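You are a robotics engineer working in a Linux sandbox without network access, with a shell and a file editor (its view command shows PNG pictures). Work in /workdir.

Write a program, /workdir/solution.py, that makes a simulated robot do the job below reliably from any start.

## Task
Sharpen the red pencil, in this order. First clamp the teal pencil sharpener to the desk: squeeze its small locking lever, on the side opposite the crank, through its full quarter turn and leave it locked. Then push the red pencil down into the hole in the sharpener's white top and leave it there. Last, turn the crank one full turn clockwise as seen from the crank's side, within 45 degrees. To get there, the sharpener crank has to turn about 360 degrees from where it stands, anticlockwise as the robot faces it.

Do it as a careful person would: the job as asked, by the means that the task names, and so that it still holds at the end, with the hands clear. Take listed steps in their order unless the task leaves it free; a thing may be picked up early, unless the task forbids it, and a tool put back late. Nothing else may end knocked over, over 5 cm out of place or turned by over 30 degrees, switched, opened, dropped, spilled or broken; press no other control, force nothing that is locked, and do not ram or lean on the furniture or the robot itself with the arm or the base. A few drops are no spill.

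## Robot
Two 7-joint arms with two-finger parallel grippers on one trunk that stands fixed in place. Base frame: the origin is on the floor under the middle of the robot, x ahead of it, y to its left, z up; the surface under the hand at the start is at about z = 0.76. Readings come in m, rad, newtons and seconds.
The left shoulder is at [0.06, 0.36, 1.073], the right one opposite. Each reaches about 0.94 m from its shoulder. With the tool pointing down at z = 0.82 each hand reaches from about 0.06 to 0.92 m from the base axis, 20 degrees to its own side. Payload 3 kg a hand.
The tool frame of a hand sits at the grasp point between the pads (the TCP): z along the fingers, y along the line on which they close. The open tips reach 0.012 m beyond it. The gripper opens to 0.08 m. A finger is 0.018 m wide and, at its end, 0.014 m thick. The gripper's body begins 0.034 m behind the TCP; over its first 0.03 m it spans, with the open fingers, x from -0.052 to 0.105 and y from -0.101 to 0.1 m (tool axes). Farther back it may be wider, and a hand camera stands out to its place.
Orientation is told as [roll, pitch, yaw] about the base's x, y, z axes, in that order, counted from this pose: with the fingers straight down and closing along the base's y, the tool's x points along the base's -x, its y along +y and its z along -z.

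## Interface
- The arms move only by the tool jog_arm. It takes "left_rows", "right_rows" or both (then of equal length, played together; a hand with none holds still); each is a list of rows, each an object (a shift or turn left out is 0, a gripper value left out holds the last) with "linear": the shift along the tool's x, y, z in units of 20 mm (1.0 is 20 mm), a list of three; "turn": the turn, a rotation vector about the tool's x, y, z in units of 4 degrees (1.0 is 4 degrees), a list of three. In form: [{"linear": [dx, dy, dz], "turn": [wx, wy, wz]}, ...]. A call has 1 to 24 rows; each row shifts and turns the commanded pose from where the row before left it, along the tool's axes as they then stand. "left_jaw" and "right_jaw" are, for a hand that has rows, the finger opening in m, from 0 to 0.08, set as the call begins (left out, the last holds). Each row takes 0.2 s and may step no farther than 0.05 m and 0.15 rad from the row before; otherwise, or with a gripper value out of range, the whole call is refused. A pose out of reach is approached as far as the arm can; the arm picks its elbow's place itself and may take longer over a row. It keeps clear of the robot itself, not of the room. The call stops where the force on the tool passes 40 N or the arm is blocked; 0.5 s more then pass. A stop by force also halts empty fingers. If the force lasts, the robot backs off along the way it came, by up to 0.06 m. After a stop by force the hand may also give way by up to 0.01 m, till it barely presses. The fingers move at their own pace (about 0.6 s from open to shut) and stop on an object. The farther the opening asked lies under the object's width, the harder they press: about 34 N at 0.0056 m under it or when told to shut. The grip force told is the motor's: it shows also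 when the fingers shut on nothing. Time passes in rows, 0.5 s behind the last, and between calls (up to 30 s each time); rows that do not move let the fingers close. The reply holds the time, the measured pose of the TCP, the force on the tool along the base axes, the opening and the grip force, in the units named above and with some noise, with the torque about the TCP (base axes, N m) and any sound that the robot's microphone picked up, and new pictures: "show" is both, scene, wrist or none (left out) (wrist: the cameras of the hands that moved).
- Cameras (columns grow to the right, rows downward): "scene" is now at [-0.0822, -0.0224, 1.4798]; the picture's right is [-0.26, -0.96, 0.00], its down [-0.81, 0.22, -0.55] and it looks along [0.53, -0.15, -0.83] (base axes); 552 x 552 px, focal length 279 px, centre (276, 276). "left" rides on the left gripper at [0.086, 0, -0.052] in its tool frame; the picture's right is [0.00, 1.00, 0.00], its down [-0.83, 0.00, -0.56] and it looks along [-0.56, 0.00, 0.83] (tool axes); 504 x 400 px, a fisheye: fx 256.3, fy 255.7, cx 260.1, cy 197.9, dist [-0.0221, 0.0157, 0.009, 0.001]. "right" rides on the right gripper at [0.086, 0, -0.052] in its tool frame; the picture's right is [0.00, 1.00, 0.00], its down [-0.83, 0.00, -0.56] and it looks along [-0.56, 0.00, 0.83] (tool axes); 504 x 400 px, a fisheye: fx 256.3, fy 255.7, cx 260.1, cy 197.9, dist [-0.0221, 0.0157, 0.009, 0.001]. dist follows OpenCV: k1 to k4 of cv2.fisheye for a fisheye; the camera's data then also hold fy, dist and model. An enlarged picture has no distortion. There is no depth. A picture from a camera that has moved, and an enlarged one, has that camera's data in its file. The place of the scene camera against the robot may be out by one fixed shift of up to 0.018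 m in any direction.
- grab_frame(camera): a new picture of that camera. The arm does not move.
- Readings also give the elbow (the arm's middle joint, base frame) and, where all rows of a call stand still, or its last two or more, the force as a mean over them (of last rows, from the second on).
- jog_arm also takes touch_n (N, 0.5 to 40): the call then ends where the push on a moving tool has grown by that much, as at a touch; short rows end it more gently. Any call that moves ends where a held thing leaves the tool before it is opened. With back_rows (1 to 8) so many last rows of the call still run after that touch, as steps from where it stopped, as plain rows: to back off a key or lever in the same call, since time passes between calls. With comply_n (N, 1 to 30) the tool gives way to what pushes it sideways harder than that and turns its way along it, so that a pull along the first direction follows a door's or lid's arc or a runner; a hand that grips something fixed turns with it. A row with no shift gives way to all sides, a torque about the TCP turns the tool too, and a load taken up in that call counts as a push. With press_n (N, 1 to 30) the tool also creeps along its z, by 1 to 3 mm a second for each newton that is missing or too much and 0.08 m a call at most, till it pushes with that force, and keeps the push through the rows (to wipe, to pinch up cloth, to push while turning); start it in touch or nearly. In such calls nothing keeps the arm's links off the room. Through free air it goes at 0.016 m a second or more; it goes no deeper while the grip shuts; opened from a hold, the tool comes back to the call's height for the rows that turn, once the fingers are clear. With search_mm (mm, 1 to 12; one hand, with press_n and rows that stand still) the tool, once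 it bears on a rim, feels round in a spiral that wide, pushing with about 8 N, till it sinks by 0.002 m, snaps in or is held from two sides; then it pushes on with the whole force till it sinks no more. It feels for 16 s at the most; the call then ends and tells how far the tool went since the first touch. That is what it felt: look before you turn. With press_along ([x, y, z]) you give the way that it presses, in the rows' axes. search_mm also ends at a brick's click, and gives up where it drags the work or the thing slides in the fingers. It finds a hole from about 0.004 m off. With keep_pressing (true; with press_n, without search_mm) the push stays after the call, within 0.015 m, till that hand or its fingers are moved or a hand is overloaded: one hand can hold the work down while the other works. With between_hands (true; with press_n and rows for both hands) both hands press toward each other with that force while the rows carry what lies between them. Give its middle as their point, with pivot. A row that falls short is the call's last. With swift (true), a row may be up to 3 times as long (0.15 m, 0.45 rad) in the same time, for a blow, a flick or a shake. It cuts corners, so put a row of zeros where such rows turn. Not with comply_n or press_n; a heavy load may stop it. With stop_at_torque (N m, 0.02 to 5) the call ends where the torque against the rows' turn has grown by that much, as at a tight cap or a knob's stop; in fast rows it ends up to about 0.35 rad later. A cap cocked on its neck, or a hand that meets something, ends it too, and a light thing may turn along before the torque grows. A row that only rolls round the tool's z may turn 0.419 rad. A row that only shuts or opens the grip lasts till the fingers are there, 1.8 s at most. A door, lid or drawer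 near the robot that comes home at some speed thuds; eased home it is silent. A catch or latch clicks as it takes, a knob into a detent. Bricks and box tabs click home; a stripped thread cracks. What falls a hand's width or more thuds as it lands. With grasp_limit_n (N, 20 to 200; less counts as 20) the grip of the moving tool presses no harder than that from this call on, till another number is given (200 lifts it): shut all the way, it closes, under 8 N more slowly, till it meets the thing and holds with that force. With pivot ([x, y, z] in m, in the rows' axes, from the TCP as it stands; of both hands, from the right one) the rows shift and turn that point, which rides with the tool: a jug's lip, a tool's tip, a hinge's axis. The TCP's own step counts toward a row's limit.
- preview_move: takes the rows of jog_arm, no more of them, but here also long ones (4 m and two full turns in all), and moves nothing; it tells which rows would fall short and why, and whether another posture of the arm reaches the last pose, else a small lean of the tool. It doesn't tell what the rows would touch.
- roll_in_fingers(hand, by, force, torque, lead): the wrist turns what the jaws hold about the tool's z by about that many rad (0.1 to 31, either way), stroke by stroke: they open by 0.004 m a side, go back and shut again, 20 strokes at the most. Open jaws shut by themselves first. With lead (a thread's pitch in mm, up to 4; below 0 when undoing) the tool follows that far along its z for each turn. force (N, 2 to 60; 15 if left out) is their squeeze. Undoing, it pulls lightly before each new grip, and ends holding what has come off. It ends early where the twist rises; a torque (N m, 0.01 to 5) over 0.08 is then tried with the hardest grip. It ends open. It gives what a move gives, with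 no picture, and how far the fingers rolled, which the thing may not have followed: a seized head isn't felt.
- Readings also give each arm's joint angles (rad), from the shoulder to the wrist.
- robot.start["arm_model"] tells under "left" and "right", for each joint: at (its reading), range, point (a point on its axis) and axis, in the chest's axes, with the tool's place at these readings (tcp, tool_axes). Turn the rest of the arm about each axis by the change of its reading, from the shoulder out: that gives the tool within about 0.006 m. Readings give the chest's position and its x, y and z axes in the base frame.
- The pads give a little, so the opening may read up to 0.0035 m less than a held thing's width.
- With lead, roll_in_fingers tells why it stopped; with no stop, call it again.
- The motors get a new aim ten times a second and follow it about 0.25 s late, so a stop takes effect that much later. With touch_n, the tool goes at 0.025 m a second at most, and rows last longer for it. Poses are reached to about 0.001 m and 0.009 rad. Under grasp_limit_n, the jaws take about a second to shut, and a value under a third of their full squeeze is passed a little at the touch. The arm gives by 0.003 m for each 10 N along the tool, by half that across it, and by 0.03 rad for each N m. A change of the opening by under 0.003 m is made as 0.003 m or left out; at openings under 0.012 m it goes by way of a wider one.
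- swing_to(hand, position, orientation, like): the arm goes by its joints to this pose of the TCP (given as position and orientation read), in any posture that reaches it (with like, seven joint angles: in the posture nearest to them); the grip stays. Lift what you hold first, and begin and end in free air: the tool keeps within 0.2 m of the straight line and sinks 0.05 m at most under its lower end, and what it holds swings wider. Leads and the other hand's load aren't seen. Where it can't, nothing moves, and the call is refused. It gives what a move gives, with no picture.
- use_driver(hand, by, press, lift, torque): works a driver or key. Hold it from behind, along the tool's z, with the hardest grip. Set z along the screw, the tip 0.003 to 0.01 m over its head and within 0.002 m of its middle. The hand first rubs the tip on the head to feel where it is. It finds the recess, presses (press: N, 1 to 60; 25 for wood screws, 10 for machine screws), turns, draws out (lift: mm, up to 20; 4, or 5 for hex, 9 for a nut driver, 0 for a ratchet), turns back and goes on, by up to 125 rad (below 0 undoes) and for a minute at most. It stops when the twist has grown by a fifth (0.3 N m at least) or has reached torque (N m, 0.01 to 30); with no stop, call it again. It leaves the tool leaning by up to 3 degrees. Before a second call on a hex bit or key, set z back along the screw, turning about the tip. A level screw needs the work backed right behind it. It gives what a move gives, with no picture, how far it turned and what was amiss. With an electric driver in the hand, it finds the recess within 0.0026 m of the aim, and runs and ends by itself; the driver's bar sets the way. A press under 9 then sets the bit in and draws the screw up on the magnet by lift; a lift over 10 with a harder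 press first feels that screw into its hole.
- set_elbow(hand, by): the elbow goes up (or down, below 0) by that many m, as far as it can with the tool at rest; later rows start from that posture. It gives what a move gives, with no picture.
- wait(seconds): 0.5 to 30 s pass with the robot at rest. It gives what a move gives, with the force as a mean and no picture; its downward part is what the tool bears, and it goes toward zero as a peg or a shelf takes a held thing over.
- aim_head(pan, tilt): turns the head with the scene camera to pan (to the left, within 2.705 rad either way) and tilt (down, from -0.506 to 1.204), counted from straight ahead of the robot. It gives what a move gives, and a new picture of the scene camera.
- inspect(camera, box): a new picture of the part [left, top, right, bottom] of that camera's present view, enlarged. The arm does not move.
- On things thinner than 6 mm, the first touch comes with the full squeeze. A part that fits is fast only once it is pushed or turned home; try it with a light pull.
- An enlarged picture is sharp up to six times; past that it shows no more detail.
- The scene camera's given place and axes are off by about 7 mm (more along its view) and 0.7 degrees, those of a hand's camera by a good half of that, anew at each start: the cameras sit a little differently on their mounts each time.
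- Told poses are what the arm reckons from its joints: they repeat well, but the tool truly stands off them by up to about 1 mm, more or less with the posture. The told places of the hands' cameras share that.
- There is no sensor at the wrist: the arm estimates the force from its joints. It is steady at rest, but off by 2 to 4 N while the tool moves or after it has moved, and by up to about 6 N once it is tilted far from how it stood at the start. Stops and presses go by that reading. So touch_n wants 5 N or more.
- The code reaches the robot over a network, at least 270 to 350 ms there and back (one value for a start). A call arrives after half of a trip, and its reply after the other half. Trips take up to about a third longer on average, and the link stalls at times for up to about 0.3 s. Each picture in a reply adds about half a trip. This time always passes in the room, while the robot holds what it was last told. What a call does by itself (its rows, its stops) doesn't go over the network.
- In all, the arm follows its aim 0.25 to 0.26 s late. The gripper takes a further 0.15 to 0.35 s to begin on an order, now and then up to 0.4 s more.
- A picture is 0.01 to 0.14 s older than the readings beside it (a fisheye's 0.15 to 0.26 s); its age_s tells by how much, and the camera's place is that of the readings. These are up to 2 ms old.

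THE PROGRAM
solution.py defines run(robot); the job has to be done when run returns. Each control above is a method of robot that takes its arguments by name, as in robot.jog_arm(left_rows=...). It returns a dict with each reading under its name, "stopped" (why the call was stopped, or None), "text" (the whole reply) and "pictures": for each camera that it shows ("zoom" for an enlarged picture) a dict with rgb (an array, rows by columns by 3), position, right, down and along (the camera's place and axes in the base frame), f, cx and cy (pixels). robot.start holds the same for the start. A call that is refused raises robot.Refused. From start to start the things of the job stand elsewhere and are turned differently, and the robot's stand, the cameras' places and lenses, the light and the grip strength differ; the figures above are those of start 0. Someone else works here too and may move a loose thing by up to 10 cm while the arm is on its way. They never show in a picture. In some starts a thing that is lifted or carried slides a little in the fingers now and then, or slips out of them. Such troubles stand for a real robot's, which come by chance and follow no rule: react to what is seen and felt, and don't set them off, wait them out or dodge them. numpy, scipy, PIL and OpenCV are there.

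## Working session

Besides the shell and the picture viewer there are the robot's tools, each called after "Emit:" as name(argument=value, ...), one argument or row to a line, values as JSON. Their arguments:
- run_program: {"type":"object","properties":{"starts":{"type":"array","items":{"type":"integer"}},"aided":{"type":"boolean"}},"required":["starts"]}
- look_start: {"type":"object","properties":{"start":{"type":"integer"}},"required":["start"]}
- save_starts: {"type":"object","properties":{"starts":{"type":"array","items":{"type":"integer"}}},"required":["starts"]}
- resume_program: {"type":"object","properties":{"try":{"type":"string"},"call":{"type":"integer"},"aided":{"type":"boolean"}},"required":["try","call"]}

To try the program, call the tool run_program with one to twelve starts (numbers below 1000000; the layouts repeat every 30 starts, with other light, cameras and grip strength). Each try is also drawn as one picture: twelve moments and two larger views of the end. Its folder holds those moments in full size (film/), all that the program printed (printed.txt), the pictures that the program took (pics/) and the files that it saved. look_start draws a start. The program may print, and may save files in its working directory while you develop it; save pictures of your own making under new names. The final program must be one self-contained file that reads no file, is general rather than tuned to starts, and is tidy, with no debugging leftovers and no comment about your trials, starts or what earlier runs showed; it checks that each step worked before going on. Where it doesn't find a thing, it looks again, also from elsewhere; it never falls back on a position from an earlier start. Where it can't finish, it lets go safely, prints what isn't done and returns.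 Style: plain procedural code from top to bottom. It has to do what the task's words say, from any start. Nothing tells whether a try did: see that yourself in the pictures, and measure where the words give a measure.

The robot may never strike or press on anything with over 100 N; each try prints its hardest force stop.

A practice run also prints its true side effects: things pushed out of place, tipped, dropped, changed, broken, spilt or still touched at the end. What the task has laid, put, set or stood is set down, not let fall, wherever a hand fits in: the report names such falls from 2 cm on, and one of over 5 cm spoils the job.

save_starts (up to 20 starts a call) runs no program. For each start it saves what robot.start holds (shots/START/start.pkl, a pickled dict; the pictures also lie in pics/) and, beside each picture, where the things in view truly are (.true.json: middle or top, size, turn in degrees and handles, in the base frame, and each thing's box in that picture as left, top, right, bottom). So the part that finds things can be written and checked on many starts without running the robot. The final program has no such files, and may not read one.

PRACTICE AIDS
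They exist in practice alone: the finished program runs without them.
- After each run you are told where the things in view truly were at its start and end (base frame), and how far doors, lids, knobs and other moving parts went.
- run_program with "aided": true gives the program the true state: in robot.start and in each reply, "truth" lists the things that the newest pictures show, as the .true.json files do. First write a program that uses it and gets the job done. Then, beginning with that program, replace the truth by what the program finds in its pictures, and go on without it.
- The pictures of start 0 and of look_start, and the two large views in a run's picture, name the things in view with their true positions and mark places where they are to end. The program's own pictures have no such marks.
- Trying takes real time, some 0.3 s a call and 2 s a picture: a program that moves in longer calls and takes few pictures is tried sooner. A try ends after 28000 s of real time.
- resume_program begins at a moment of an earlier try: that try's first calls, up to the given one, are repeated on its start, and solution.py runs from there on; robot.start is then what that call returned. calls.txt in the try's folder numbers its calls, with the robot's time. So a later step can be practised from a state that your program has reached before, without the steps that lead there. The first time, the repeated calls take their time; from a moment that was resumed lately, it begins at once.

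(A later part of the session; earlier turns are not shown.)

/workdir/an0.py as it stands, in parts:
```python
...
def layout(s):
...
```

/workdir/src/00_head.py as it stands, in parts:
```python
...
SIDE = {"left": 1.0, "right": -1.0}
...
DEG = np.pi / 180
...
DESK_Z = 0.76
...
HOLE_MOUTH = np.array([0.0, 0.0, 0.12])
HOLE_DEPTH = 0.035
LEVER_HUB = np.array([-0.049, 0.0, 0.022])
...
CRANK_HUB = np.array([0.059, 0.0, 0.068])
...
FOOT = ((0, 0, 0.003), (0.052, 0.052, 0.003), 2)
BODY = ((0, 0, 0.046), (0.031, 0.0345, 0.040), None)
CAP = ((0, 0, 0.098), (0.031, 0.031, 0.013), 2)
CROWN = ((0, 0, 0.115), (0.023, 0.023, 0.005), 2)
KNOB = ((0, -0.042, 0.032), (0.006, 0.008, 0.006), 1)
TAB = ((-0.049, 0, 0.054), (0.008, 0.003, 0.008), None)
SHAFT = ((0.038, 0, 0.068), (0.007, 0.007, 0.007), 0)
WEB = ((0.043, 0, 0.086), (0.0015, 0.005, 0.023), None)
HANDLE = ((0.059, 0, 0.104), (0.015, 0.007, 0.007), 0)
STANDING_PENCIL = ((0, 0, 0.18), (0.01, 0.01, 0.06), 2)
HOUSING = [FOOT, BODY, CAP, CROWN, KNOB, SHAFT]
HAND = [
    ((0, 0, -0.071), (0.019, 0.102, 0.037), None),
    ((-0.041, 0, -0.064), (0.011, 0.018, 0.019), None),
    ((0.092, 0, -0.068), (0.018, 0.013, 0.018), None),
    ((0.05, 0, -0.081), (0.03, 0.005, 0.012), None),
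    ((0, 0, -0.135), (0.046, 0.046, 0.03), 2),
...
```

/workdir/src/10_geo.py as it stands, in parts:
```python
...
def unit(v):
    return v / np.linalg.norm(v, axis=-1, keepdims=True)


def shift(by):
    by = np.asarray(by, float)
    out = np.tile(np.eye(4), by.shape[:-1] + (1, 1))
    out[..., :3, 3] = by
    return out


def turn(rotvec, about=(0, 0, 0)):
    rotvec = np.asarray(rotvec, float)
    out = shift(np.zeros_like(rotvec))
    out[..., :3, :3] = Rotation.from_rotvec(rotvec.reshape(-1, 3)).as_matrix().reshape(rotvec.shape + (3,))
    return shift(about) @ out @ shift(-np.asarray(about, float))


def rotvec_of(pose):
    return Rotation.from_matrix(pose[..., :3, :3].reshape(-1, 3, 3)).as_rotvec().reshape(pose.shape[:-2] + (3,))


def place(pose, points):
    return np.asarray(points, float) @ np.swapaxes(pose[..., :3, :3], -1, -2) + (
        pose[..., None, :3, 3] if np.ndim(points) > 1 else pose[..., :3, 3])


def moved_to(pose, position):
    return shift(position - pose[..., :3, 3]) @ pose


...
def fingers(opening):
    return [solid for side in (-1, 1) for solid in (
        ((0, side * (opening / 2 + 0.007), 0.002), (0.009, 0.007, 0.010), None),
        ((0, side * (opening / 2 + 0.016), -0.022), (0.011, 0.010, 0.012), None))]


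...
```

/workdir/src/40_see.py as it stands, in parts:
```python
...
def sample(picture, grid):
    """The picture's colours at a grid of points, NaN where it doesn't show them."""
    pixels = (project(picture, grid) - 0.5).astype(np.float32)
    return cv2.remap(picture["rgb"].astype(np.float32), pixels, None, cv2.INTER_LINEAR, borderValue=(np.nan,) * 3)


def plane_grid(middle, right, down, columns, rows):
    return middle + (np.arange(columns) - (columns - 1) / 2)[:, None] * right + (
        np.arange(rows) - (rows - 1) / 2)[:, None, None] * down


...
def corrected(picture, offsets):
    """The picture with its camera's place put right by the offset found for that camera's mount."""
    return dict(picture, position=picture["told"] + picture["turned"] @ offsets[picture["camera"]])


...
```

Emit:
run_program(
  starts=[31,44,68,54,36,59],
  aided=true,
)

```text
start 31: the program ran to its end; ended at 98 s after 66 calls; force stops 0; side effects: none; picture: runs/016_start31/film.png
truly, at the start (base frame, m): suction lever middle [0.68, -0.117, 0.803], turned to 0.0 degrees (shut 0.0, open 90.0); coloured pencil middle [0.415, -0.289, 0.763], turned -111.0 degrees; sharpener hole top [0.636, -0.126, 0.845], turned -79.0 degrees; sharpener crank middle [0.585, -0.136, 0.851], turned to 0.0 degrees (shut 0.0, open 360.0); desk lamp middle [0.865, 0.025, 0.988], turned -20.0 degrees; coloured pencil middle [0.45, -0.451, 0.763], turned 90.0 degrees; reading record card middle [0.56, -0.345, 0.76], turned -90.0 degrees; scribbled card middle [0.6, 0.26, 0.76], its own corners [[0.544, 0.309, 0.76], [0.583, 0.188, 0.76], [0.656, 0.211, 0.76], [0.617, 0.332, 0.76]], 100% lying open; pencil sharpener middle [0.636, -0.126, 0.82], turned -79.0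 degrees; notepad middle [0.56, -0.49, 0.764], turned -88.0 degrees; coloured pencil middle [0.38, -0.501, 0.763], turned 90.0 degrees; rubber stamp middle [0.67, -0.27, 0.799], turned -78.0 degrees; shavings tray middle [0.634, -0.115, 0.789], turned -79.0 degrees; dial middle [0.74, -0.16, 0.808], turned to 0.0 degrees (shut 0.0, open 355.0); coin middle [0.68, -0.46, 0.761], turned 0.0 degrees; music box lid middle [0.699, -0.6, 0.85], turned to -0.0 degrees (shut 0.0, open 100.0)
truly, at the end (base frame, m): coloured pencil middle [0.415, -0.289, 0.763], turned -111.0 degrees; sharpener hole top [0.636, -0.126, 0.845], turned -79.0 degrees; sharpener crank middle [0.585, -0.136, 0.851], turned to 0.0 degrees (shut 0.0, open 360.0); the mystery of the old mill cover middle [0.462, 0.468, 0.804], turned to -0.0 degrees (shut 0.0, open 178.0); coloured pencil middle [0.45, -0.451, 0.763], turned 90.0 degrees; coloured pencil middle [0.38, -0.501, 0.763], turned 90.0 degrees; paperback book middle [0.462, 0.468, 0.799], turned -49.0 degrees; hattie and the kite cover middle [0.46, 0.466, 0.794], turned to -0.0 degrees (shut 0.0, open 178.0); tied bunch of flowers middle [0.326, 0.658, 0.993], turned 0.0 degrees; paperback book middle [0.46, 0.466, 0.787], turned -49.0 degrees; paperback book middle [0.46, 0.466, 0.778], turned -49.0 degrees; puzzle club cover middle [0.459, 0.465, 0.775], turned to -0.0 degrees (shut 0.0, open 178.0); paperback book middle [0.459, 0.465, 0.772], turned -48.0 degrees; the lilac summer cover middle [0.458, 0.464, 0.769], turned to -0.0 degrees (shut 0.0, open 178.0); paperback book middle [0.457, 0.464, 0.764], turned -49.0 degrees; notepad middle [0.56, -0.49, 0.764], turned -88.0 degrees
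truly, parts that move: suction lever turns from 0 (shut) to 90 (open) degrees: 0 at the start, 0 to 0 on the way, 0 at the end; sharpener crank turns from 0 (shut) to 360 (open) degrees: 0 at the start, 0 to 0 on the way, 0 at the end; dial turns from 0 (shut) to 355 (open) degrees: 0 at the start, 0 to 0 on the way, 0 at the end; music box lid turns from 0 (shut) to 100 (open) degrees: -0 at the start, -0 to -0 on the way, -0 at the end; the mystery of the old mill cover turns from 0 (shut) to 178 (open) degrees: -0 at the start, -0 to -0 on the way, -0 at the end; hattie and the kite cover turns from 0 (shut) to 178 (open) degrees: -0 at the start, -0 to -0 on the way, -0 at the end; puzzle club cover turns from 0 (shut) to 178 (open) degrees: -0 at the start, -0 to -0 on the way, -0 at the end; the lilac summer cover turns from 0 (shut) to 178 (open) degrees: -0 at the start, -0 to -0 on the way, -0 at the end
62 left 80 True 
65 left 45 True 
69 left 5 True 
86 right 80 True 
89 right 45 True 
93 right 5 True 
Not done: end

start 44: the program ran to its end; ended at 98 s after 67 calls; force stops 0; side effects: none; picture: runs/016_start44/film.png
truly, at the start (base frame, m): suction lever middle [0.668, 0.003, 0.803], turned to 0.0 degrees (shut 0.0, open 90.0); coloured pencil middle [0.288, -0.11, 0.763], turned -114.0 degrees; sharpener hole top [0.625, 0.016, 0.845], turned -107.0 degrees; sharpener crank middle [0.575, 0.031, 0.851], turned to 0.0 degrees (shut 0.0, open 360.0); scribbled card middle [0.6, 0.26, 0.76], its own corners [[0.544, 0.309, 0.76], [0.583, 0.188, 0.76], [0.656, 0.211, 0.76], [0.617, 0.332, 0.76]], 100% lying open; rubber stamp middle [0.67, -0.27, 0.799], turned -78.0 degrees; the mystery of the old mill cover middle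 [0.462, 0.468, 0.804], turned to -0.0 degrees (shut 0.0, open 178.0); pencil sharpener middle [0.625, 0.016, 0.82], turned -107.0 degrees; dial middle [0.74, -0.16, 0.808], turned to 0.0 degrees (shut 0.0, open 355.0); paperback book middle [0.462, 0.468, 0.799], turned -49.0 degrees; hattie and the kite cover middle [0.46, 0.466, 0.794], turned to -0.0 degrees (shut 0.0, open 178.0); paperback book middle [0.46, 0.466, 0.787], turned -49.0 degrees; reading record card middle [0.56, -0.345, 0.76], turned -90.0 degrees; paperback book middle [0.46, 0.466, 0.778], turned -49.0 degrees; puzzle club cover middle [0.459, 0.465, 0.775], turned to -0.0 degrees (shut 0.0, open 178.0); shavings tray middle [0.628, 0.027, 0.789], turned -107.0 degrees
truly, at the end (base frame, m): suction lever middle [0.668, 0.003, 0.803], turned to 0.0 degrees (shut 0.0, open 90.0); coloured pencil middle [0.288, -0.11, 0.763], turned -114.0 degrees; sharpener hole top [0.625, 0.016, 0.845], turned -107.0 degrees; sharpener crank middle [0.575, 0.031, 0.851], turned to 0.0 degrees (shut 0.0, open 360.0); the mystery of the old mill cover middle [0.462, 0.468, 0.804], turned to -0.0 degrees (shut 0.0, open 178.0); coloured pencil middle [0.45, -0.451, 0.763], turned 90.0 degrees; coloured pencil middle [0.38, -0.501, 0.763], turned 90.0 degrees; paperback book middle [0.462, 0.468, 0.799], turned -49.0 degrees; hattie and the kite cover middle [0.46, 0.466, 0.794], turned to -0.0 degrees (shut 0.0, open 178.0); tied bunch of flowers middle [0.326, 0.658, 0.993], turned 0.0 degrees; paperback book middle [0.46, 0.466, 0.787], turned -49.0 degrees; paperback book middle [0.46, 0.466, 0.778], turned -49.0 degrees; puzzle club cover middle [0.459, 0.465, 0.775], turned to -0.0 degrees (shut 0.0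, open 178.0); paperback book middle [0.459, 0.465, 0.772], turned -48.0 degrees; the lilac summer cover middle [0.458, 0.464, 0.769], turned to -0.0 degrees (shut 0.0, open 178.0); paperback book middle [0.457, 0.464, 0.764], turned -49.0 degrees
truly, parts that move: suction lever turns from 0 (shut) to 90 (open) degrees: 0 at the start, 0 to 0 on the way, 0 at the end; sharpener crank turns from 0 (shut) to 360 (open) degrees: 0 at the start, 0 to 0 on the way, 0 at the end; the mystery of the old mill cover turns from 0 (shut) to 178 (open) degrees: -0 at the start, -0 to -0 on the way, -0 at the end; dial turns from 0 (shut) to 355 (open) degrees: 0 at the start, 0 to 0 on the way, 0 at the end; hattie and the kite cover turns from 0 (shut) to 178 (open) degrees: -0 at the start, -0 to -0 on the way, -0 at the end; puzzle club cover turns from 0 (shut) to 178 (open) degrees: -0 at the start, -0 to -0 on the way, -0 at the end; the lilac summer cover turns from 0 (shut) to 178 (open) degrees: -0 at the start, -0 to -0 on the way, -0 at the end; winding key turns from 0 (shut) to 1440 (open) degrees: -0 at the start, -0 to -0 on the way, -0 at the end
61 left 80 True 
64 left 45 True 
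68 left 5 True 
84 right 80 True room0.2
88 right 45 True 
92 right 5 True 
96 swing right [ 0.29 -0.82 -0.4   2.62 -0.29  1.31  0.09] [-0.15 -0.75 -0.03  2.61 -0.02  1.27 -0.16]
Not done: end

start 68: the program ran to its end; ended at 97 s after 67 calls; force stops 0; side effects: none; picture: runs/016_start68/film.png
truly, at the start (base frame, m): suction lever middle [0.616, 0.003, 0.803], turned to 0.0 degrees (shut 0.0, open 90.0); coloured pencil middle [0.381, -0.026, 0.763], turned -28.0 degrees; sharpener hole top [0.623, -0.041, 0.845], turned 9.0 degrees; sharpener crank middle [0.631, -0.092, 0.851], turned to 0.0 degrees (shut 0.0, open 360.0); rubber stamp middle [0.67, -0.22, 0.799], turned -78.0 degrees; reading record card middle [0.56, -0.295, 0.76], turned -90.0 degrees; ink pad middle [0.734, -0.32, 0.767], turned 0.0 degrees; coin middle [0.68, -0.41, 0.761], turned 0.0 degrees; pencil sharpener middle [0.623, -0.041, 0.82], turned 9.0 degrees; notepad middle [0.56, -0.44, 0.764], turned -88.0 degrees; music box lid middle [0.699, -0.55, 0.85], turned to -0.0 degrees (shut 0.0, open 100.0); dial middle [0.74, -0.11, 0.808], turned to 0.0 degrees (shut 0.0, open 355.0); scribbled card middle [0.6, 0.31, 0.76], its own corners [[0.544, 0.359, 0.76], [0.583, 0.238, 0.76], [0.656, 0.261, 0.76], [0.617, 0.382, 0.76]], 100% lying open; coin middle [0.72, -0.435, 0.761], turned 30.0 degrees; coloured pencil middle [0.45, -0.401, 0.763], turned 90.0 degrees; ink pad lid middle [0.81, -0.32, 0.772], turned to 180.0 degrees (shut 0.0, open 180.0)
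truly, at the end (base frame, m): suction lever middle [0.616, 0.003, 0.803], turned to 0.0 degrees (shut 0.0, open 90.0); coloured pencil middle [0.381, -0.026, 0.763], turned -28.0 degrees; sharpener hole top [0.623, -0.041, 0.845], turned 9.0 degrees; sharpener crank middle [0.631, -0.092, 0.851], turned to 0.0 degrees (shut 0.0, open 360.0); coloured pencil middle [0.38, -0.451, 0.763], turned 90.0 degrees; coloured pencil middle [0.45, -0.401, 0.763], turned 90.0 degrees; the mystery of the old mill cover middle [0.462, 0.518, 0.804], turned to -0.0 degrees (shut 0.0, open 178.0); paperback book middle [0.462, 0.518, 0.799], turned -49.0 degrees; hattie and the kite cover middle [0.46, 0.516, 0.794], turned to -0.0 degrees (shut 0.0, open 178.0); paperback book middle [0.46, 0.516, 0.787], turned -49.0 degrees; notepad middle [0.56, -0.44, 0.764], turned -88.0 degrees; paperback book middle [0.46, 0.516, 0.778], turned -49.0 degrees; felt board eraser middle [0.555, -0.56, 0.776], turned 8.0 degrees; paperback book middle [0.459, 0.515, 0.772], turned -48.0 degrees; the lilac summer cover middle [0.458, 0.514, 0.769], turned to -0.0 degrees (shut 0.0, open 178.0); paperback book middle [0.457, 0.514, 0.764], turned -49.0 degrees
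truly, parts that move: suction lever turns from 0 (shut) to 90 (open) degrees: 0 at the start, 0 to 0 on the way, 0 at the end; sharpener crank turns from 0 (shut) to 360 (open) degrees: 0 at the start, 0 to 0 on the way, 0 at the end; music box lid turns from 0 (shut) to 100 (open) degrees: -0 at the start, -0 to -0 on the way, -0 at the end; dial turns from 0 (shut) to 355 (open) degrees: 0 at the start, 0 to 0 on the way, 0 at the end; ink pad lid turns from 0 (shut) to 180 (open) degrees: 180 at the start, 180 to 180 on the way, 180 at the end; winding key turns from 0 (shut) to 1440 (open) degrees: -0 at the start, -0 to -0 on the way, -0 at the end; the mystery of the old mill cover turns from 0 (shut) to 178 (open) degrees: -0 at the start, -0 to -0 on the way, -0 at the end; hattie and the kite cover turns from 0 (shut) to 178 (open) degrees: -0 at the start, -0 to -0 on the way, -0 at the end
62 left 80 True 
65 left 45 True 
69 left 5 True 
83 right 80 True 
87 right 45 True 
90 right 5 True 
95 swing right [ 0.26 -0.8  -0.36  2.6  -0.27  1.31  0.07] [-0.15 -0.75 -0.03  2.61 -0.02  1.27 -0.16]
Not done: end

start 54: the program ran to its end; ended at 98 s after 67 calls; force stops 0; side effects: none; picture: runs/016_start54/film.png
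truly, at the start (base frame, m): suction lever middle [0.656, -0.038, 0.803], turned to 0.0 degrees (shut 0.0, open 90.0); coloured pencil middle [0.374, -0.084, 0.763], turned -101.0 degrees; sharpener hole top [0.636, 0.002, 0.845], turned -154.0 degrees; sharpener crank middle [0.613, 0.049, 0.851], turned to 0.0 degrees (shut 0.0, open 360.0); scribbled card middle [0.6, 0.16, 0.76], its own corners [[0.544, 0.209, 0.76], [0.583, 0.088, 0.76], [0.656, 0.111, 0.76], [0.617, 0.232, 0.76]], 100% lying open; the mystery of the old mill cover middle [0.462, 0.368, 0.804], turned to -0.0 degrees (shut 0.0, open 178.0); paperback book middle [0.462, 0.368, 0.799], turned -49.0 degrees; hattie and the kite cover middle [0.46, 0.366, 0.794], turned to -0.0 degrees (shut 0.0, open 178.0); paperback book middle [0.46, 0.366, 0.787], turned -49.0 degrees; pencil sharpener middle [0.636, 0.002, 0.82], turned -154.0 degrees; paperback book middle [0.46, 0.366, 0.778], turned -49.0 degrees; puzzle club cover middle [0.459, 0.365, 0.775], turned to -0.0 degrees (shut 0.0, open 178.0); paperback book middle [0.459, 0.365, 0.772], turned -48.0 degrees; the lilac summer cover middle [0.458, 0.364, 0.769], turned to -0.0 degrees (shut 0.0, open 178.0); paperback book middle [0.457, 0.364, 0.764], turned -49.0 degrees; shavings tray middle [0.646, 0.007, 0.789], turned -154.0 degrees
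truly, at the end (base frame, m): suction lever middle [0.656, -0.038, 0.803], turned to 0.0 degrees (shut 0.0, open 90.0); coloured pencil middle [0.374, -0.084, 0.763], turned -101.0 degrees; sharpener hole top [0.636, 0.002, 0.845], turned -154.0 degrees; sharpener crank middle [0.613, 0.049, 0.851], turned to 0.0 degrees (shut 0.0, open 360.0); tied bunch of flowers middle [0.326, 0.558, 0.993], turned 0.0 degrees; the mystery of the old mill cover middle [0.462, 0.368, 0.804], turned to -0.0 degrees (shut 0.0, open 178.0); paperback book middle [0.462, 0.368, 0.799], turned -49.0 degrees; hattie and the kite cover middle [0.46, 0.366, 0.794], turned to -0.0 degrees (shut 0.0, open 178.0); paperback book middle [0.46, 0.366, 0.787], turned -49.0 degrees; paperback book middle [0.46, 0.366, 0.778], turned -49.0 degrees; puzzle club cover middle [0.459, 0.365, 0.775], turned to -0.0 degrees (shut 0.0, open 178.0); paperback book middle [0.459, 0.365, 0.772], turned -48.0 degrees; the lilac summer cover middle [0.458, 0.364, 0.769], turned to -0.0 degrees (shut 0.0, open 178.0); paperback book middle [0.457, 0.364, 0.764], turned -49.0 degrees; coloured pencil middle [0.45, -0.551, 0.763], turned 90.0 degrees; coloured pencil middle [0.38, -0.601, 0.763], turned 90.0 degrees
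truly, parts that move: suction lever turns from 0 (shut) to 90 (open) degrees: 0 at the start, 0 to 0 on the way, 0 at the end; sharpener crank turns from 0 (shut) to 360 (open) degrees: 0 at the start, 0 to 0 on the way, 0 at the end; the mystery of the old mill cover turns from 0 (shut) to 178 (open) degrees: -0 at the start, -0 to -0 on the way, -0 at the end; hattie and the kite cover turns from 0 (shut) to 178 (open) degrees: -0 at the start, -0 to -0 on the way, -0 at the end; puzzle club cover turns from 0 (shut) to 178 (open) degrees: -0 at the start, -0 to -0 on the way, -0 at the end; the lilac summer cover turns from 0 (shut) to 178 (open) degrees: -0 at the start, -0 to -0 on the way, -0 at the end; dial turns from 0 (shut) to 355 (open) degrees: 0 at the start, 0 to 0 on the way, 0 at the end
60 left 80 True 
64 left 45 True 
68 left 5 True 
84 right 80 True 
88 right 45 True 
92 right 5 True 
96 swing right [ 0.34 -0.83 -0.43  2.61 -0.32  1.33  0.12] [-0.14 -0.75 -0.04  2.61 -0.03  1.27 -0.16]
Not done: end

start 36: the program ran to its end; ended at 108 s after 70 calls; force stops 0; side effects: none; picture: runs/016_start36/film.png
truly, at the start (base frame, m): suction lever middle [0.641, 0.04, 0.803], turned to 0.0 degrees (shut 0.0, open 90.0); coloured pencil middle [0.381, 0.046, 0.763], turned 114.0 degrees; sharpener hole top [0.681, 0.06, 0.845], turned 117.0 degrees; sharpener crank middle [0.728, 0.083, 0.851], turned to 0.0 degrees (shut 0.0, open 360.0); rubber stamp middle [0.72, -0.32, 0.799], turned -78.0 degrees; reading record card middle [0.61, -0.395, 0.76], turned -90.0 degrees; the mystery of the old mill cover middle [0.512, 0.418, 0.804], turned to -0.0 degrees (shut 0.0, open 178.0); paperback book middle [0.512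, 0.418, 0.799], turned -49.0 degrees; hattie and the kite cover middle [0.51, 0.416, 0.794], turned to -0.0 degrees (shut 0.0, open 178.0); dial middle [0.79, -0.21, 0.808], turned to 0.0 degrees (shut 0.0, open 355.0); paperback book middle [0.51, 0.416, 0.787], turned -49.0 degrees; tied bunch of flowers middle [0.376, 0.608, 0.993], turned 0.0 degrees; paperback book middle [0.51, 0.416, 0.778], turned -49.0 degrees; puzzle club cover middle [0.509, 0.415, 0.775], turned to -0.0 degrees (shut 0.0, open 178.0); paperback book middle [0.509, 0.415, 0.772], turned -48.0 degrees; the lilac summer cover middle [0.508, 0.414, 0.769], turned to -0.0 degrees (shut 0.0, open 178.0)
truly, at the end (base frame, m): suction lever middle [0.641, 0.04, 0.803], turned to 0.0 degrees (shut 0.0, open 90.0); coloured pencil middle [0.381, 0.046, 0.763], turned 114.0 degrees; sharpener hole top [0.681, 0.06, 0.845], turned 117.0 degrees; sharpener crank middle [0.728, 0.083, 0.851], turned to 0.0 degrees (shut 0.0, open 360.0); tied bunch of flowers middle [0.376, 0.608, 0.993], turned 0.0 degrees; the mystery of the old mill cover middle [0.512, 0.418, 0.804], turned to -0.0 degrees (shut 0.0, open 178.0); paperback book middle [0.512, 0.418, 0.799], turned -49.0 degrees; hattie and the kite cover middle [0.51, 0.416, 0.794], turned to -0.0 degrees (shut 0.0, open 178.0); paperback book middle [0.51, 0.416, 0.787], turned -49.0 degrees; paperback book middle [0.51, 0.416, 0.778], turned -49.0 degrees; puzzle club cover middle [0.509, 0.415, 0.775], turned to -0.0 degrees (shut 0.0, open 178.0); coloured pencil middle [0.43, -0.551, 0.763], turned 90.0 degrees; coloured pencil middle [0.5, -0.501, 0.763], turned 90.0 degrees; paperback book middle [0.509, 0.415, 0.772], turned -48.0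 degrees; the lilac summer cover middle [0.508, 0.414, 0.769], turned to -0.0 degrees (shut 0.0, open 178.0); paperback book middle [0.507, 0.414, 0.764], turned -49.0 degrees
truly, parts that move: suction lever turns from 0 (shut) to 90 (open) degrees: 0 at the start, 0 to 0 on the way, 0 at the end; sharpener crank turns from 0 (shut) to 360 (open) degrees: 0 at the start, 0 to 0 on the way, 0 at the end; the mystery of the old mill cover turns from 0 (shut) to 178 (open) degrees: -0 at the start, -0 to -0 on the way, -0 at the end; hattie and the kite cover turns from 0 (shut) to 178 (open) degrees: -0 at the start, -0 to -0 on the way, -0 at the end; dial turns from 0 (shut) to 355 (open) degrees: 0 at the start, 0 to 0 on the way, 0 at the end; puzzle club cover turns from 0 (shut) to 178 (open) degrees: -0 at the start, -0 to -0 on the way, -0 at the end; the lilac summer cover turns from 0 (shut) to 178 (open) degrees: -0 at the start, -0 to -0 on the way, -0 at the end
60 left 80 True 
63 left 45 True 
67 left 5 True 
87 swing left [-0.43 -0.85  0.47  2.6   0.35  1.34 -0.19] [ 0.1  -0.75  0.04  2.62  0.03  1.27  0.13]
94 right 80 True 
98 right 45 True 
102 right 5 True 
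106 swing right [ 0.4  -0.85 -0.46  2.6  -0.35  1.35  0.15] [-0.13 -0.75 -0.04  2.61 -0.03  1.27 -0.16]
Not done: end

start 59: the program ran to its end; ended at 101 s after 67 calls; force stops 0; side effects: none; picture: runs/016_start59/film.png
truly, at the start (base frame, m): suction lever middle [0.604, 0.039, 0.803], turned to 0.0 degrees (shut 0.0, open 90.0); coloured pencil middle [0.406, -0.091, 0.763], turned -128.0 degrees; sharpener hole top [0.649, 0.038, 0.845], turned 89.0 degrees; sharpener crank middle [0.701, 0.037, 0.851], turned to 0.0 degrees (shut 0.0, open 360.0); scribbled card middle [0.6, 0.26, 0.76], its own corners [[0.544, 0.309, 0.76], [0.583, 0.188, 0.76], [0.656, 0.211, 0.76], [0.617, 0.332, 0.76]], 100% lying open; pencil sharpener middle [0.649, 0.038, 0.82], turned 89.0 degrees; rubber stamp middle [0.67, -0.27, 0.799], turned -78.0 degrees; the mystery of the old mill cover middle [0.462, 0.468, 0.804], turned to -0.0 degrees (shut 0.0, open 178.0); paperback book middle [0.462, 0.468, 0.799], turned -49.0 degrees; reading record card middle [0.56, -0.345, 0.76], turned -90.0 degrees; hattie and the kite cover middle [0.46, 0.466, 0.794], turned to -0.0 degrees (shut 0.0, open 178.0); paperback book middle [0.46, 0.466, 0.787], turned -49.0 degrees; shavings tray middle [0.649, 0.027, 0.789], turned 89.0 degrees; paperback book middle [0.46, 0.466, 0.778], turned -49.0 degrees; puzzle club cover middle [0.459, 0.465, 0.775], turned to -0.0 degrees (shut 0.0, open 178.0); dial middle [0.74, -0.16, 0.808], turned to 0.0 degrees (shut 0.0, open 355.0)
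truly, at the end (base frame, m): suction lever middle [0.604, 0.039, 0.803], turned to 0.0 degrees (shut 0.0, open 90.0); coloured pencil middle [0.406, -0.091, 0.763], turned -128.0 degrees; sharpener hole top [0.649, 0.038, 0.845], turned 89.0 degrees; sharpener crank middle [0.701, 0.037, 0.851], turned to 0.0 degrees (shut 0.0, open 360.0); the mystery of the old mill cover middle [0.462, 0.468, 0.804], turned to -0.0 degrees (shut 0.0, open 178.0); coloured pencil middle [0.45, -0.451, 0.763], turned 90.0 degrees; coloured pencil middle [0.38, -0.501, 0.763], turned 90.0 degrees; paperback book middle [0.462, 0.468, 0.799], turned -49.0 degrees; hattie and the kite cover middle [0.46, 0.466, 0.794], turned to -0.0 degrees (shut 0.0, open 178.0); tied bunch of flowers middle [0.326, 0.658, 0.993], turned 0.0 degrees; paperback book middle [0.46, 0.466, 0.787], turned -49.0 degrees; paperback book middle [0.46, 0.466, 0.778], turned -49.0 degrees; puzzle club cover middle [0.459, 0.465, 0.775], turned to -0.0 degrees (shut 0.0, open 178.0); paperback book middle [0.459, 0.465, 0.772], turned -48.0 degrees; the lilac summer cover middle [0.458, 0.464, 0.769], turned to -0.0 degrees (shut 0.0, open 178.0); paperback book middle [0.457, 0.464, 0.764], turned -49.0 degrees
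truly, parts that move: suction lever turns from 0 (shut) to 90 (open) degrees: 0 at the start, 0 to 0 on the way, 0 at the end; sharpener crank turns from 0 (shut) to 360 (open) degrees: 0 at the start, 0 to 0 on the way, 0 at the end; the mystery of the old mill cover turns from 0 (shut) to 178 (open) degrees: -0 at the start, -0 to -0 on the way, -0 at the end; hattie and the kite cover turns from 0 (shut) to 178 (open) degrees: -0 at the start, -0 to -0 on the way, -0 at the end; puzzle club cover turns from 0 (shut) to 178 (open) degrees: -0 at the start, -0 to -0 on the way, -0 at the end; dial turns from 0 (shut) to 355 (open) degrees: 0 at the start, 0 to 0 on the way, 0 at the end; the lilac summer cover turns from 0 (shut) to 178 (open) degrees: -0 at the start, -0 to -0 on the way, -0 at the end; winding key turns from 0 (shut) to 1440 (open) degrees: -0 at the start, -0 to -0 on the way, -0 at the end
61 left 80 True 
65 left 45 True 
68 left 5 True 
85 right 80 True room0.2
89 right 45 True 
92 right 5 True 
98 swing right [ 0.33 -0.81 -0.41  2.59 -0.31  1.33  0.12] [-0.14 -0.75 -0.04  2.61 -0.03  1.27 -0.16]
Not done: end
```

```bash
cd /workdir; cat > dat.py <<'EOF'
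import pickle,glob,numpy as np,cv2
def load(run,tag=None):
    L=[pickle.load(open(f,'rb')) for f in sorted(glob.glob(f'/workdir/runs/{run}/p[0-9]*.pkl'))]
    return [p for p in L if tag is None or p['tag']==tag]
def grid(ims,cols,out,size=None):
    if size: ims=[cv2.resize(i,size,interpolation=cv2.INTER_AREA) for i in ims]
    ims=[np.nan_to_num(i).clip(0,255).astype(np.uint8) for i in ims]
    ims=[i if i.ndim==3 else np.dstack([i]*3) for i in ims]
    while len(ims)%cols: ims.append(ims[0]*0)
    cv2.imwrite(out,np.vstack([np.hstack(ims[i:i+cols]) for i in range(0,len(ims),cols)])[...,::-1])
EOF
python - <<'EOF'
from dat import *
ims=[p['rgb'][::-1,::-1] for n in (31,44,68,54,36,59) for p in load(f'016_start{n}','sharp')]
grid(ims,6,'v/a.png',(290,290))
EOF
```

```text
(no output)
```

View /workdir/v/a.png

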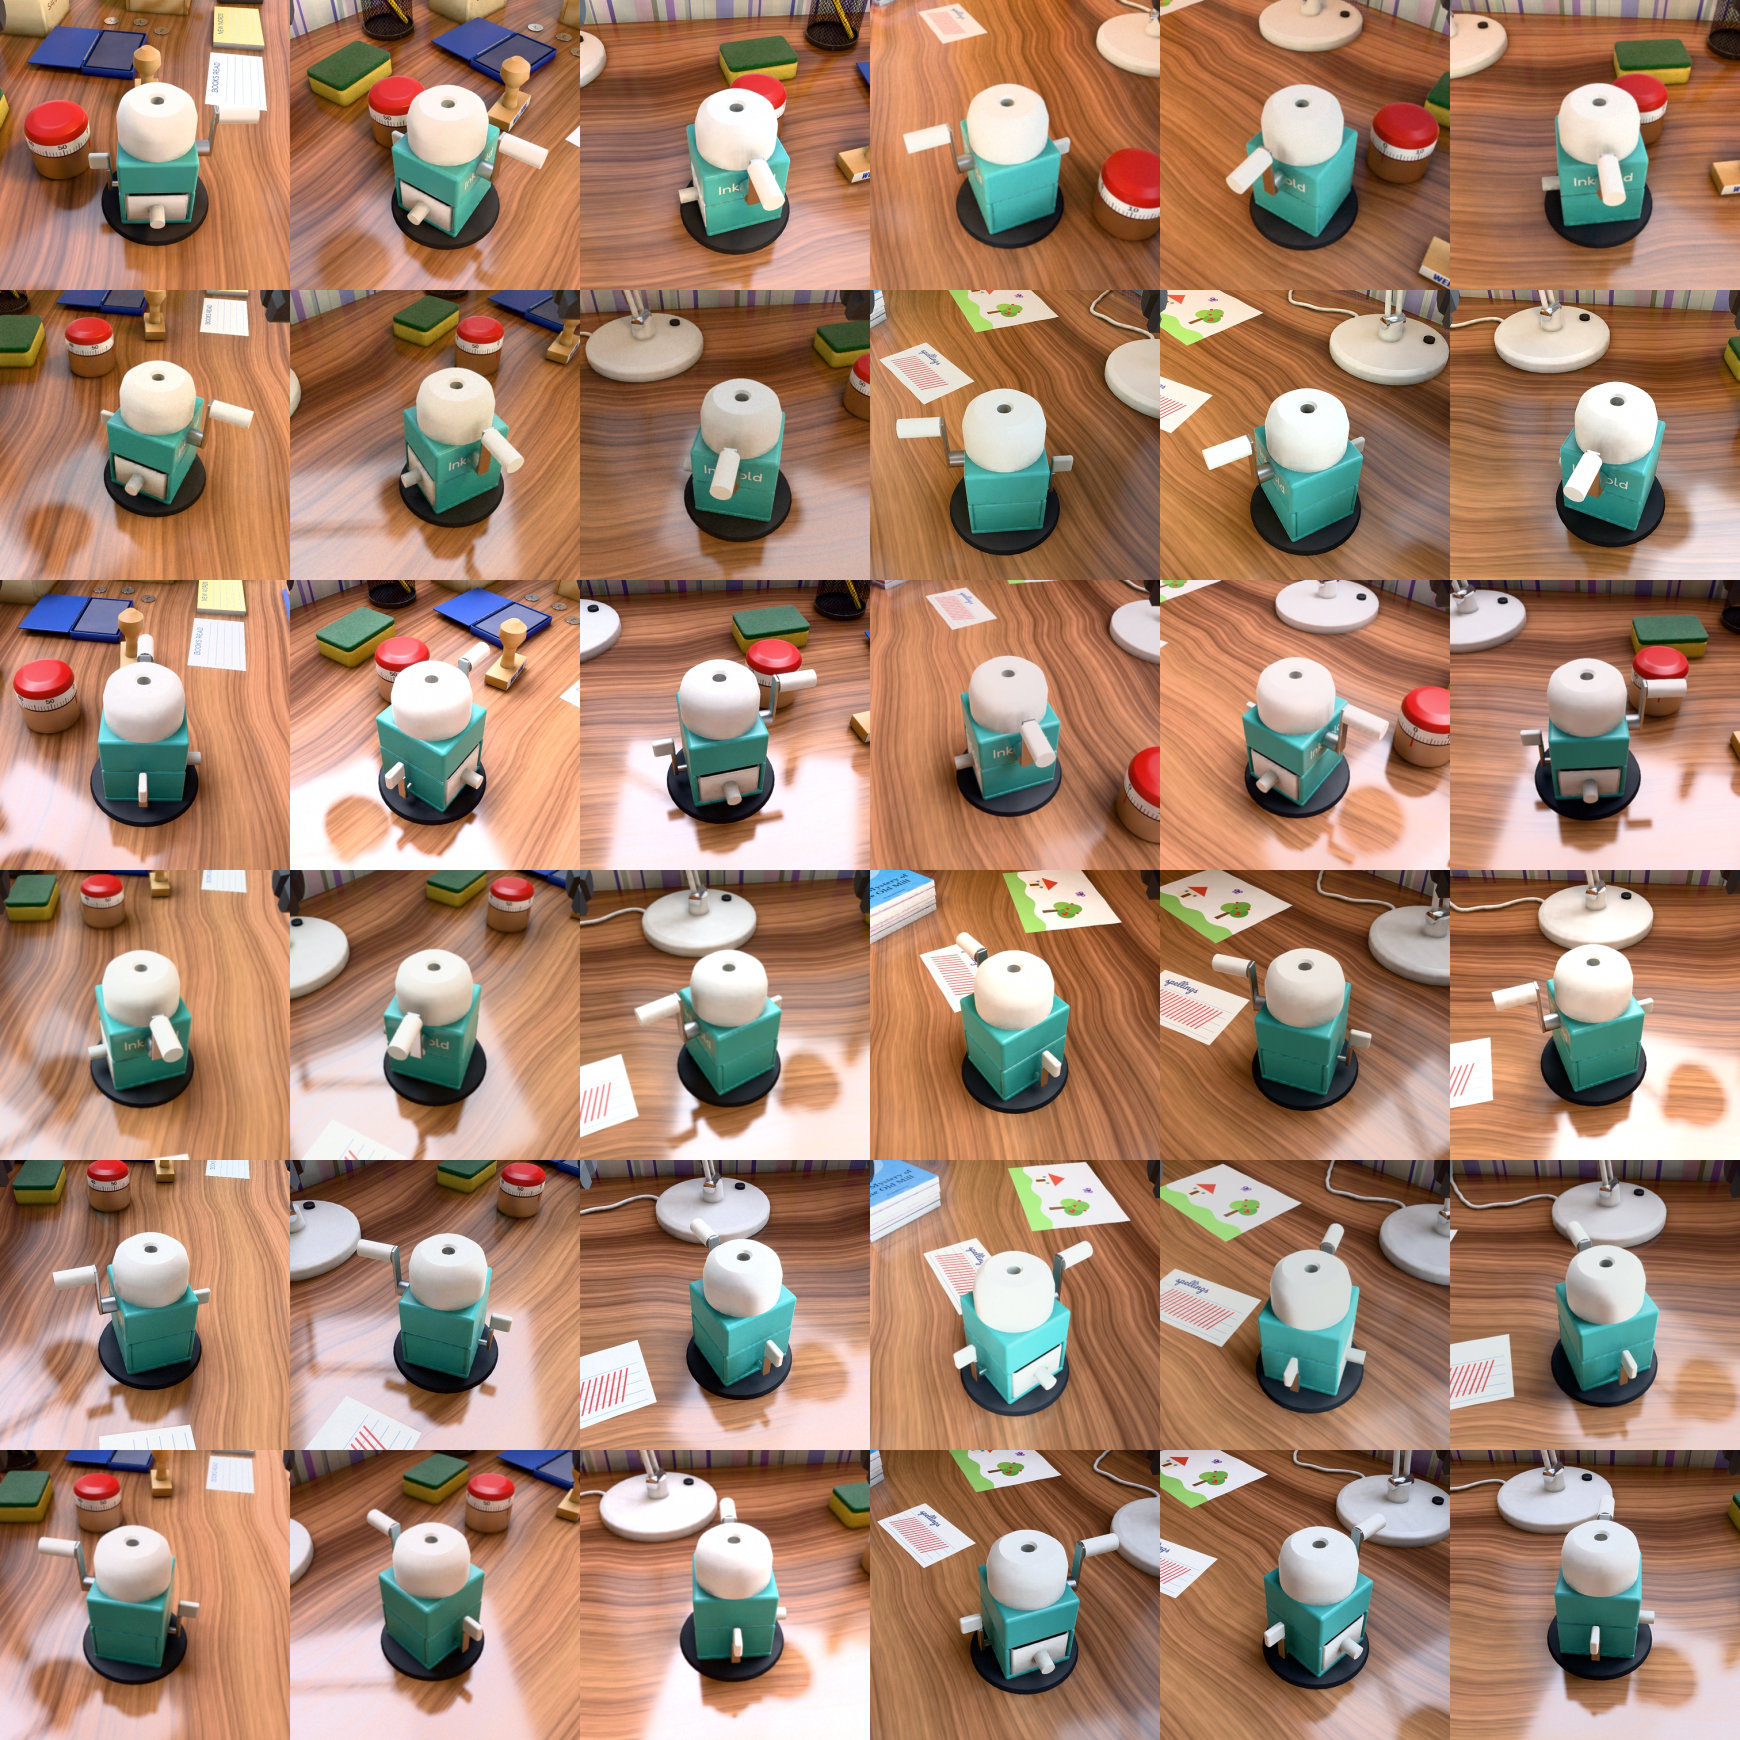

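```bash
cd /workdir; cat > src/42_sharp.py <<'EOF'
def ray_depth(solid, pose, origin, rays):
    """How far along each ray it meets the solid that stands at the pose; inf where it doesn't."""
    middle, half, axis = solid
    start = (place(np.linalg.inv(pose), origin) - middle) / half
    ways = np.moveaxis((rays @ pose[:3, :3] + 1e-9) / half, -1, 0)
    spans = [(-start[k] / ways[k], 1 / np.abs(ways[k])) for k in range(3) if axis in (None, k)]
    if axis is not None:
        i, j = axis - 1, axis - 2
        square = ways[i] ** 2 + ways[j] ** 2
        centre = -(start[i] * ways[i] + start[j] * ways[j]) / square
        spans.append((centre, np.sqrt(np.maximum(centre ** 2 - (start[i] ** 2 + start[j] ** 2 - 1) / square, 0))))
    near = np.maximum.reduce([centre - width for centre, width in spans])
    far = np.minimum.reduce([centre + width for centre, width in spans])
    return np.where((near < far) & (near > 0), near, np.inf)


def unhidden(picture, grid):
    """The picture's colours at a grid of points, NaN where one of the robot's hands is in the way."""
    colours = sample(picture, grid)
    for hand, (tool, _, opening) in picture["arms"].items():
        for middle, half, axis in fingers(opening) + HAND[:2 if hand == picture["camera"] else None]:
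            wider = (middle, np.add(half, 0.005), axis)
            colours[ray_depth(wider, tool, picture["position"], grid - picture["position"]) < 1] = np.nan
    return colours


# ---------------------------------------------------------------- seeing the sharpener

def colour_classes(colours):
    """For each pixel how teal, white and black it is, from -1 to 1; 0 where it isn't seen."""
    red, green, blue = np.moveaxis(colours, -1, 0)
    bright = colours.max(-1) + 10
    teal = np.minimum.reduce([(green - red) / bright - 0.12, (green - blue) / bright + 0.16,
                              (blue - green) / bright + 0.3, (bright - 50) / 200]) / 0.1
    white = np.minimum((0.26 - np.ptp(colours, axis=-1) / bright) / 0.08, (bright - 120) / 30)
    black = np.minimum((95 - bright) / 25, -teal)
    return np.nan_to_num(np.clip(np.stack([teal, np.minimum(white, -teal), black], -1), -1, 1)).astype(np.float32)


def patch_of(picture, pose, cell, slack):
    """The part of a picture round the sharpener, in cells of a given size at the sharpener's distance."""
    middle = place(pose, SHARPENER_MIDDLE)
    along = unit(middle - picture["position"])
    right = unit(np.cross(along, Z))
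    steps = cell * np.array([right, np.cross(along, right)])
    margin = int(slack / cell)
    size = int(0.17 / cell) + 2 * margin
    grid = plane_grid(middle, *steps, size, size)
    return {"picture": picture, "classes": colour_classes(unhidden(picture, grid)), "middle": middle, "steps": steps,
            "rays": grid[margin:-margin, margin:-margin] - picture["position"], "margin": margin, "cell": cell}


def drawing(patch, pose, lever, crank):
    """Where the sharpener would show teal, white and black in the patch."""
    parts = [(pose, solid, colour) for solid, colour in PAINTED]
    parts += [(pose @ turn(lever * X, LEVER_HUB), solid, colour) for solid, colour in ((TAB, WHITE), (STEM, STEEL))]
    parts += [(pose @ turn(-crank * X, CRANK_HUB), solid, colour) for solid, colour in ((HANDLE, WHITE), (WEB, STEEL))]
    depths = np.array([ray_depth(solid, at, patch["picture"]["position"], patch["rays"]) for at, solid, _ in parts])
    colours = np.array([colour for *_, colour in parts], np.float32)
    return colours[depths.argmin(0)] * np.isfinite(depths.min(0))[..., None]


def peak_of(values):
    """The place of the highest value, in fractions of a step."""
    best = int(np.clip(np.argmax(values), 1, len(values) - 2))
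    before, here, after = values[best - 1:best + 2]
    return best + np.clip(0.5 * (after - before) / max(2 * here - before - after, 1e-9), -1, 1)


def match(patch, pose, lever, crank):
    """The area on which the drawing agrees with the patch where it fits best, and where its middle is then."""
    scores = cv2.matchTemplate(patch["classes"], drawing(patch, pose, lever, crank), cv2.TM_CCORR)
    scores = cv2.GaussianBlur(scores, (0, 0), 1)
    cells = np.array([peak_of(scores.max(0)), peak_of(scores.max(1))]) - patch["margin"]
    return scores.max() * patch["cell"] ** 2, patch["middle"] + cells @ patch["steps"]


def best_angle(patches, angles, state):
    """The angle at which the sharpener's drawing fits best; state gives pose, lever and crank for an angle."""
    scores = [sum(match(patch, *state(angle))[0] for patch in patches) for angle in angles]
    return np.interp(peak_of(scores), range(len(angles)), angles)


def fit_sharpener(s, pictures, cell, slack, spins, calibrate=False):
    """Moves the sharpener's pose to where the pictures show it. Gives how well they agree with it, 1 at best.

    With calibrate, the offsets of the cameras from their told places are fitted too.
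    """
    pose = s["sharpener"]
    patches = [patch_of(corrected(picture, s["offsets"]), pose, cell, slack) for picture in pictures]
    pose = pose @ turn(best_angle(patches, spins * DEG, lambda spin: (pose @ turn(spin * Z), s["lever"], s["crank"])) * Z)
    scores, middles = zip(*[match(patch, pose, s["lever"], s["crank"]) for patch in patches])
    sights = [unit(middle - patch["picture"]["position"]) for middle, patch in zip(middles, patches)]

    def offsets_of(values):
        return {**s["offsets"], **dict(zip(SIDE, values[2:].reshape(-1, 3)))}

    def misses(values):
        middle = [*values[:2], DESK_Z + SHARPENER_MIDDLE[2]]
        off = [np.cross(middle - corrected(picture, offsets_of(values))["position"], sight)
               for picture, sight in zip(pictures, sights)]
        return np.concatenate(off + [0.1 * values[2:]])

    values = least_squares(misses, [*pose[:2, 3], *[0] * 6 * calibrate], loss="soft_l1", f_scale=0.002).x
    s["res"] = misses(values)[:3 * len(pictures)]  #DBG
    s["sharpener"], s["offsets"] = moved_to(pose, [*values[:2], DESK_Z]), offsets_of(values)
    seen = [(drawing(patch, pose, s["lever"], s["crank"]).sum(-1) * patch["classes"].any(-1)[
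        patch["margin"]:-patch["margin"], patch["margin"]:-patch["margin"]]).sum() for patch in patches]
    return sum(scores) / (sum(seen) * cell ** 2 + 1e-4)


def spot_sharpener(s, pictures):
    """Finds the sharpener roughly, anywhere on the desk. False if the pictures don't show it."""
    grid = plane_grid(np.array([0.55, 0, DESK_Z + BODY[0][2]]), 0.005 * X, 0.005 * Y, 160, 240)
    teal = sum(np.maximum(colour_classes(unhidden(picture, grid))[..., 0], 0) for picture in pictures)
    teal = cv2.GaussianBlur(teal, (0, 0), 6)
    s["sharpener"] = shift([*grid[np.unravel_index(teal.argmax(), teal.shape)][:2], DESK_Z])
    fit_sharpener(s, pictures, 0.003, 0.04, np.arange(-15, 376, 15))
    return fit_sharpener(s, pictures, 0.002, 0.015, np.arange(-20, 21, 5))


EOF
python - <<'EOF'
p='/workdir/src/00_head.py'; t=open(p).read()
t=t.replace("HOUSING = [","""STEM = ((-0.042, 0, 0.036), (0.0015, 0.004, 0.016), None)
TRAY = ((0, -0.0345, 0.029), (0.026, 0.001, 0.016), None)
TEAL, WHITE, BLACK, STEEL = (1, 0, 0), (0, 1, 0), (0, 0, 1), (0, 0, 0)
PAINTED = [(FOOT, BLACK), (BODY, TEAL), (CAP, WHITE), (CROWN, WHITE), (TRAY, WHITE), (KNOB, WHITE), (SHAFT, STEEL)]
HOUSING = [""").replace("HOLE_DEPTH =","SHARPENER_MIDDLE = np.array([0.0, 0.0, 0.06])\nHOLE_DEPTH =")
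open(p,'w').write(t)
EOF
cat > ld.py <<'EOF'
import sys,time,glob as _g
for _f in sorted(_g.glob('/workdir/src/[0-6]*.py'))+['/workdir/src/80_dbg.py']: exec(compile(open(_f).read(),_f,'exec'))
from dat import *
import an0
def fresh(): return {'lever':0.,'crank':0.,'offsets':{c:np.zeros(3) for c in ('scene','left','right')}}
def true_pose(n):
    c,yaw,off,pc,py=an0.layout(n%30); return shift([c[0],c[1],.76])@turn(yaw*Z)
def err(s,T):
    return np.r_[(s['sharpener']-T)[:2,3]*1000,np.degrees(rotvec_of(np.linalg.inv(T)@s['sharpener'])[2])]
EOF
cat > t1.py <<'EOF'
from ld import *
ims=[]
for n in (31,44,68,54,36,59):
    L=load(f'016_start{n}'); s=fresh(); T=true_pose(n); t=time.time()
    M=[p for p in L if p['tag']=='map'][::4]; P=[p for p in L if p['tag']=='sharp']
    q=spot_sharpener(s,M); e0=err(s,T); t1=time.time()-t
    q1=fit_sharpener(s,P,0.0015,0.015,np.arange(-9,10,3),True); e1=err(s,T)
    q2=fit_sharpener(s,P,0.0008,0.005,np.arange(-3,4,1),True)
    print(n,f'{q:.2f}',e0,f'{q1:.2f}',e1,f'{q2:.2f}',err(s,T),f"res {np.abs(s['res']).max()*1000:.1f}",s['offsets']['left']*1000,s['offsets']['right']*1000,f'{t1:.1f} {time.time()-t:.1f}s')
    for p in (P[0],P[4]):
        pa=patch_of(corrected(p,s['offsets']),s['sharpener'],0.0004,0.001); d=drawing(pa,s['sharpener'],0,0); im=np.nan_to_num(sample(pa['picture'],pa['rays']+pa['picture']['position']))
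        e=cv2.morphologyEx(d,cv2.MORPH_GRADIENT,np.ones((2,2))).max(-1)>0; im[e]=(255,0,255); ims.append(im)
        if n in (31,68): ims.append((pa['classes'][2:-2,2:-2]+1)*127)
grid(ims[:12],4,'v/a.png')
EOF
python t1.py
```

```text
31 0.68 [-7.05 -1.16  0.63] 0.78 [-0.4  -0.07  0.35] 0.84 [-0.74 -0.07  0.59] res 0.7 [-5.3   2.84 -1.6 ] [ 0.56 -3.22 -0.44] 0.8 2.8s
44 0.72 [2.4  5.9  0.54] 0.73 [-0.92 -0.25  0.33] 0.76 [-0.37  0.13  0.4 ] res 0.4 [ 2.73 -5.2  -0.3 ] [-0.93 -2.84  1.55] 0.7 2.3s
68 -0.39 [261.11 -85.81 150.95] -0.25 [238.88 -73.28 159.95] -0.35 [250.86 -70.17 162.95] res 6.7 [-11.47  12.75  33.25] [ 9.71 20.62 10.7 ] 0.8 2.5s
54 0.69 [1.71 2.93 0.46] 0.71 [1.15 0.02 0.3 ] 0.74 [1.1  0.33 0.12] res 0.5 [ 0.11  1.65 -0.4 ] [ 0.84 -5.93  0.97] 0.8 2.8s
36 0.70 [-3.61 -0.79  0.03] 0.73 [ 0.07  0.21 -0.57] 0.77 [-0.09  0.28 -0.56] res 0.6 [1.4  3.02 1.73] [-2.42 -4.22 -1.56] 0.7 2.3s
59 0.69 [-3.03  3.19  0.28] 0.72 [0.06 0.37 0.36] 0.77 [-0.2   0.62  0.13] res 0.2 [-1.63  0.95  0.11] [ 1.39 -5.11  0.28] 0.8 2.7s
```

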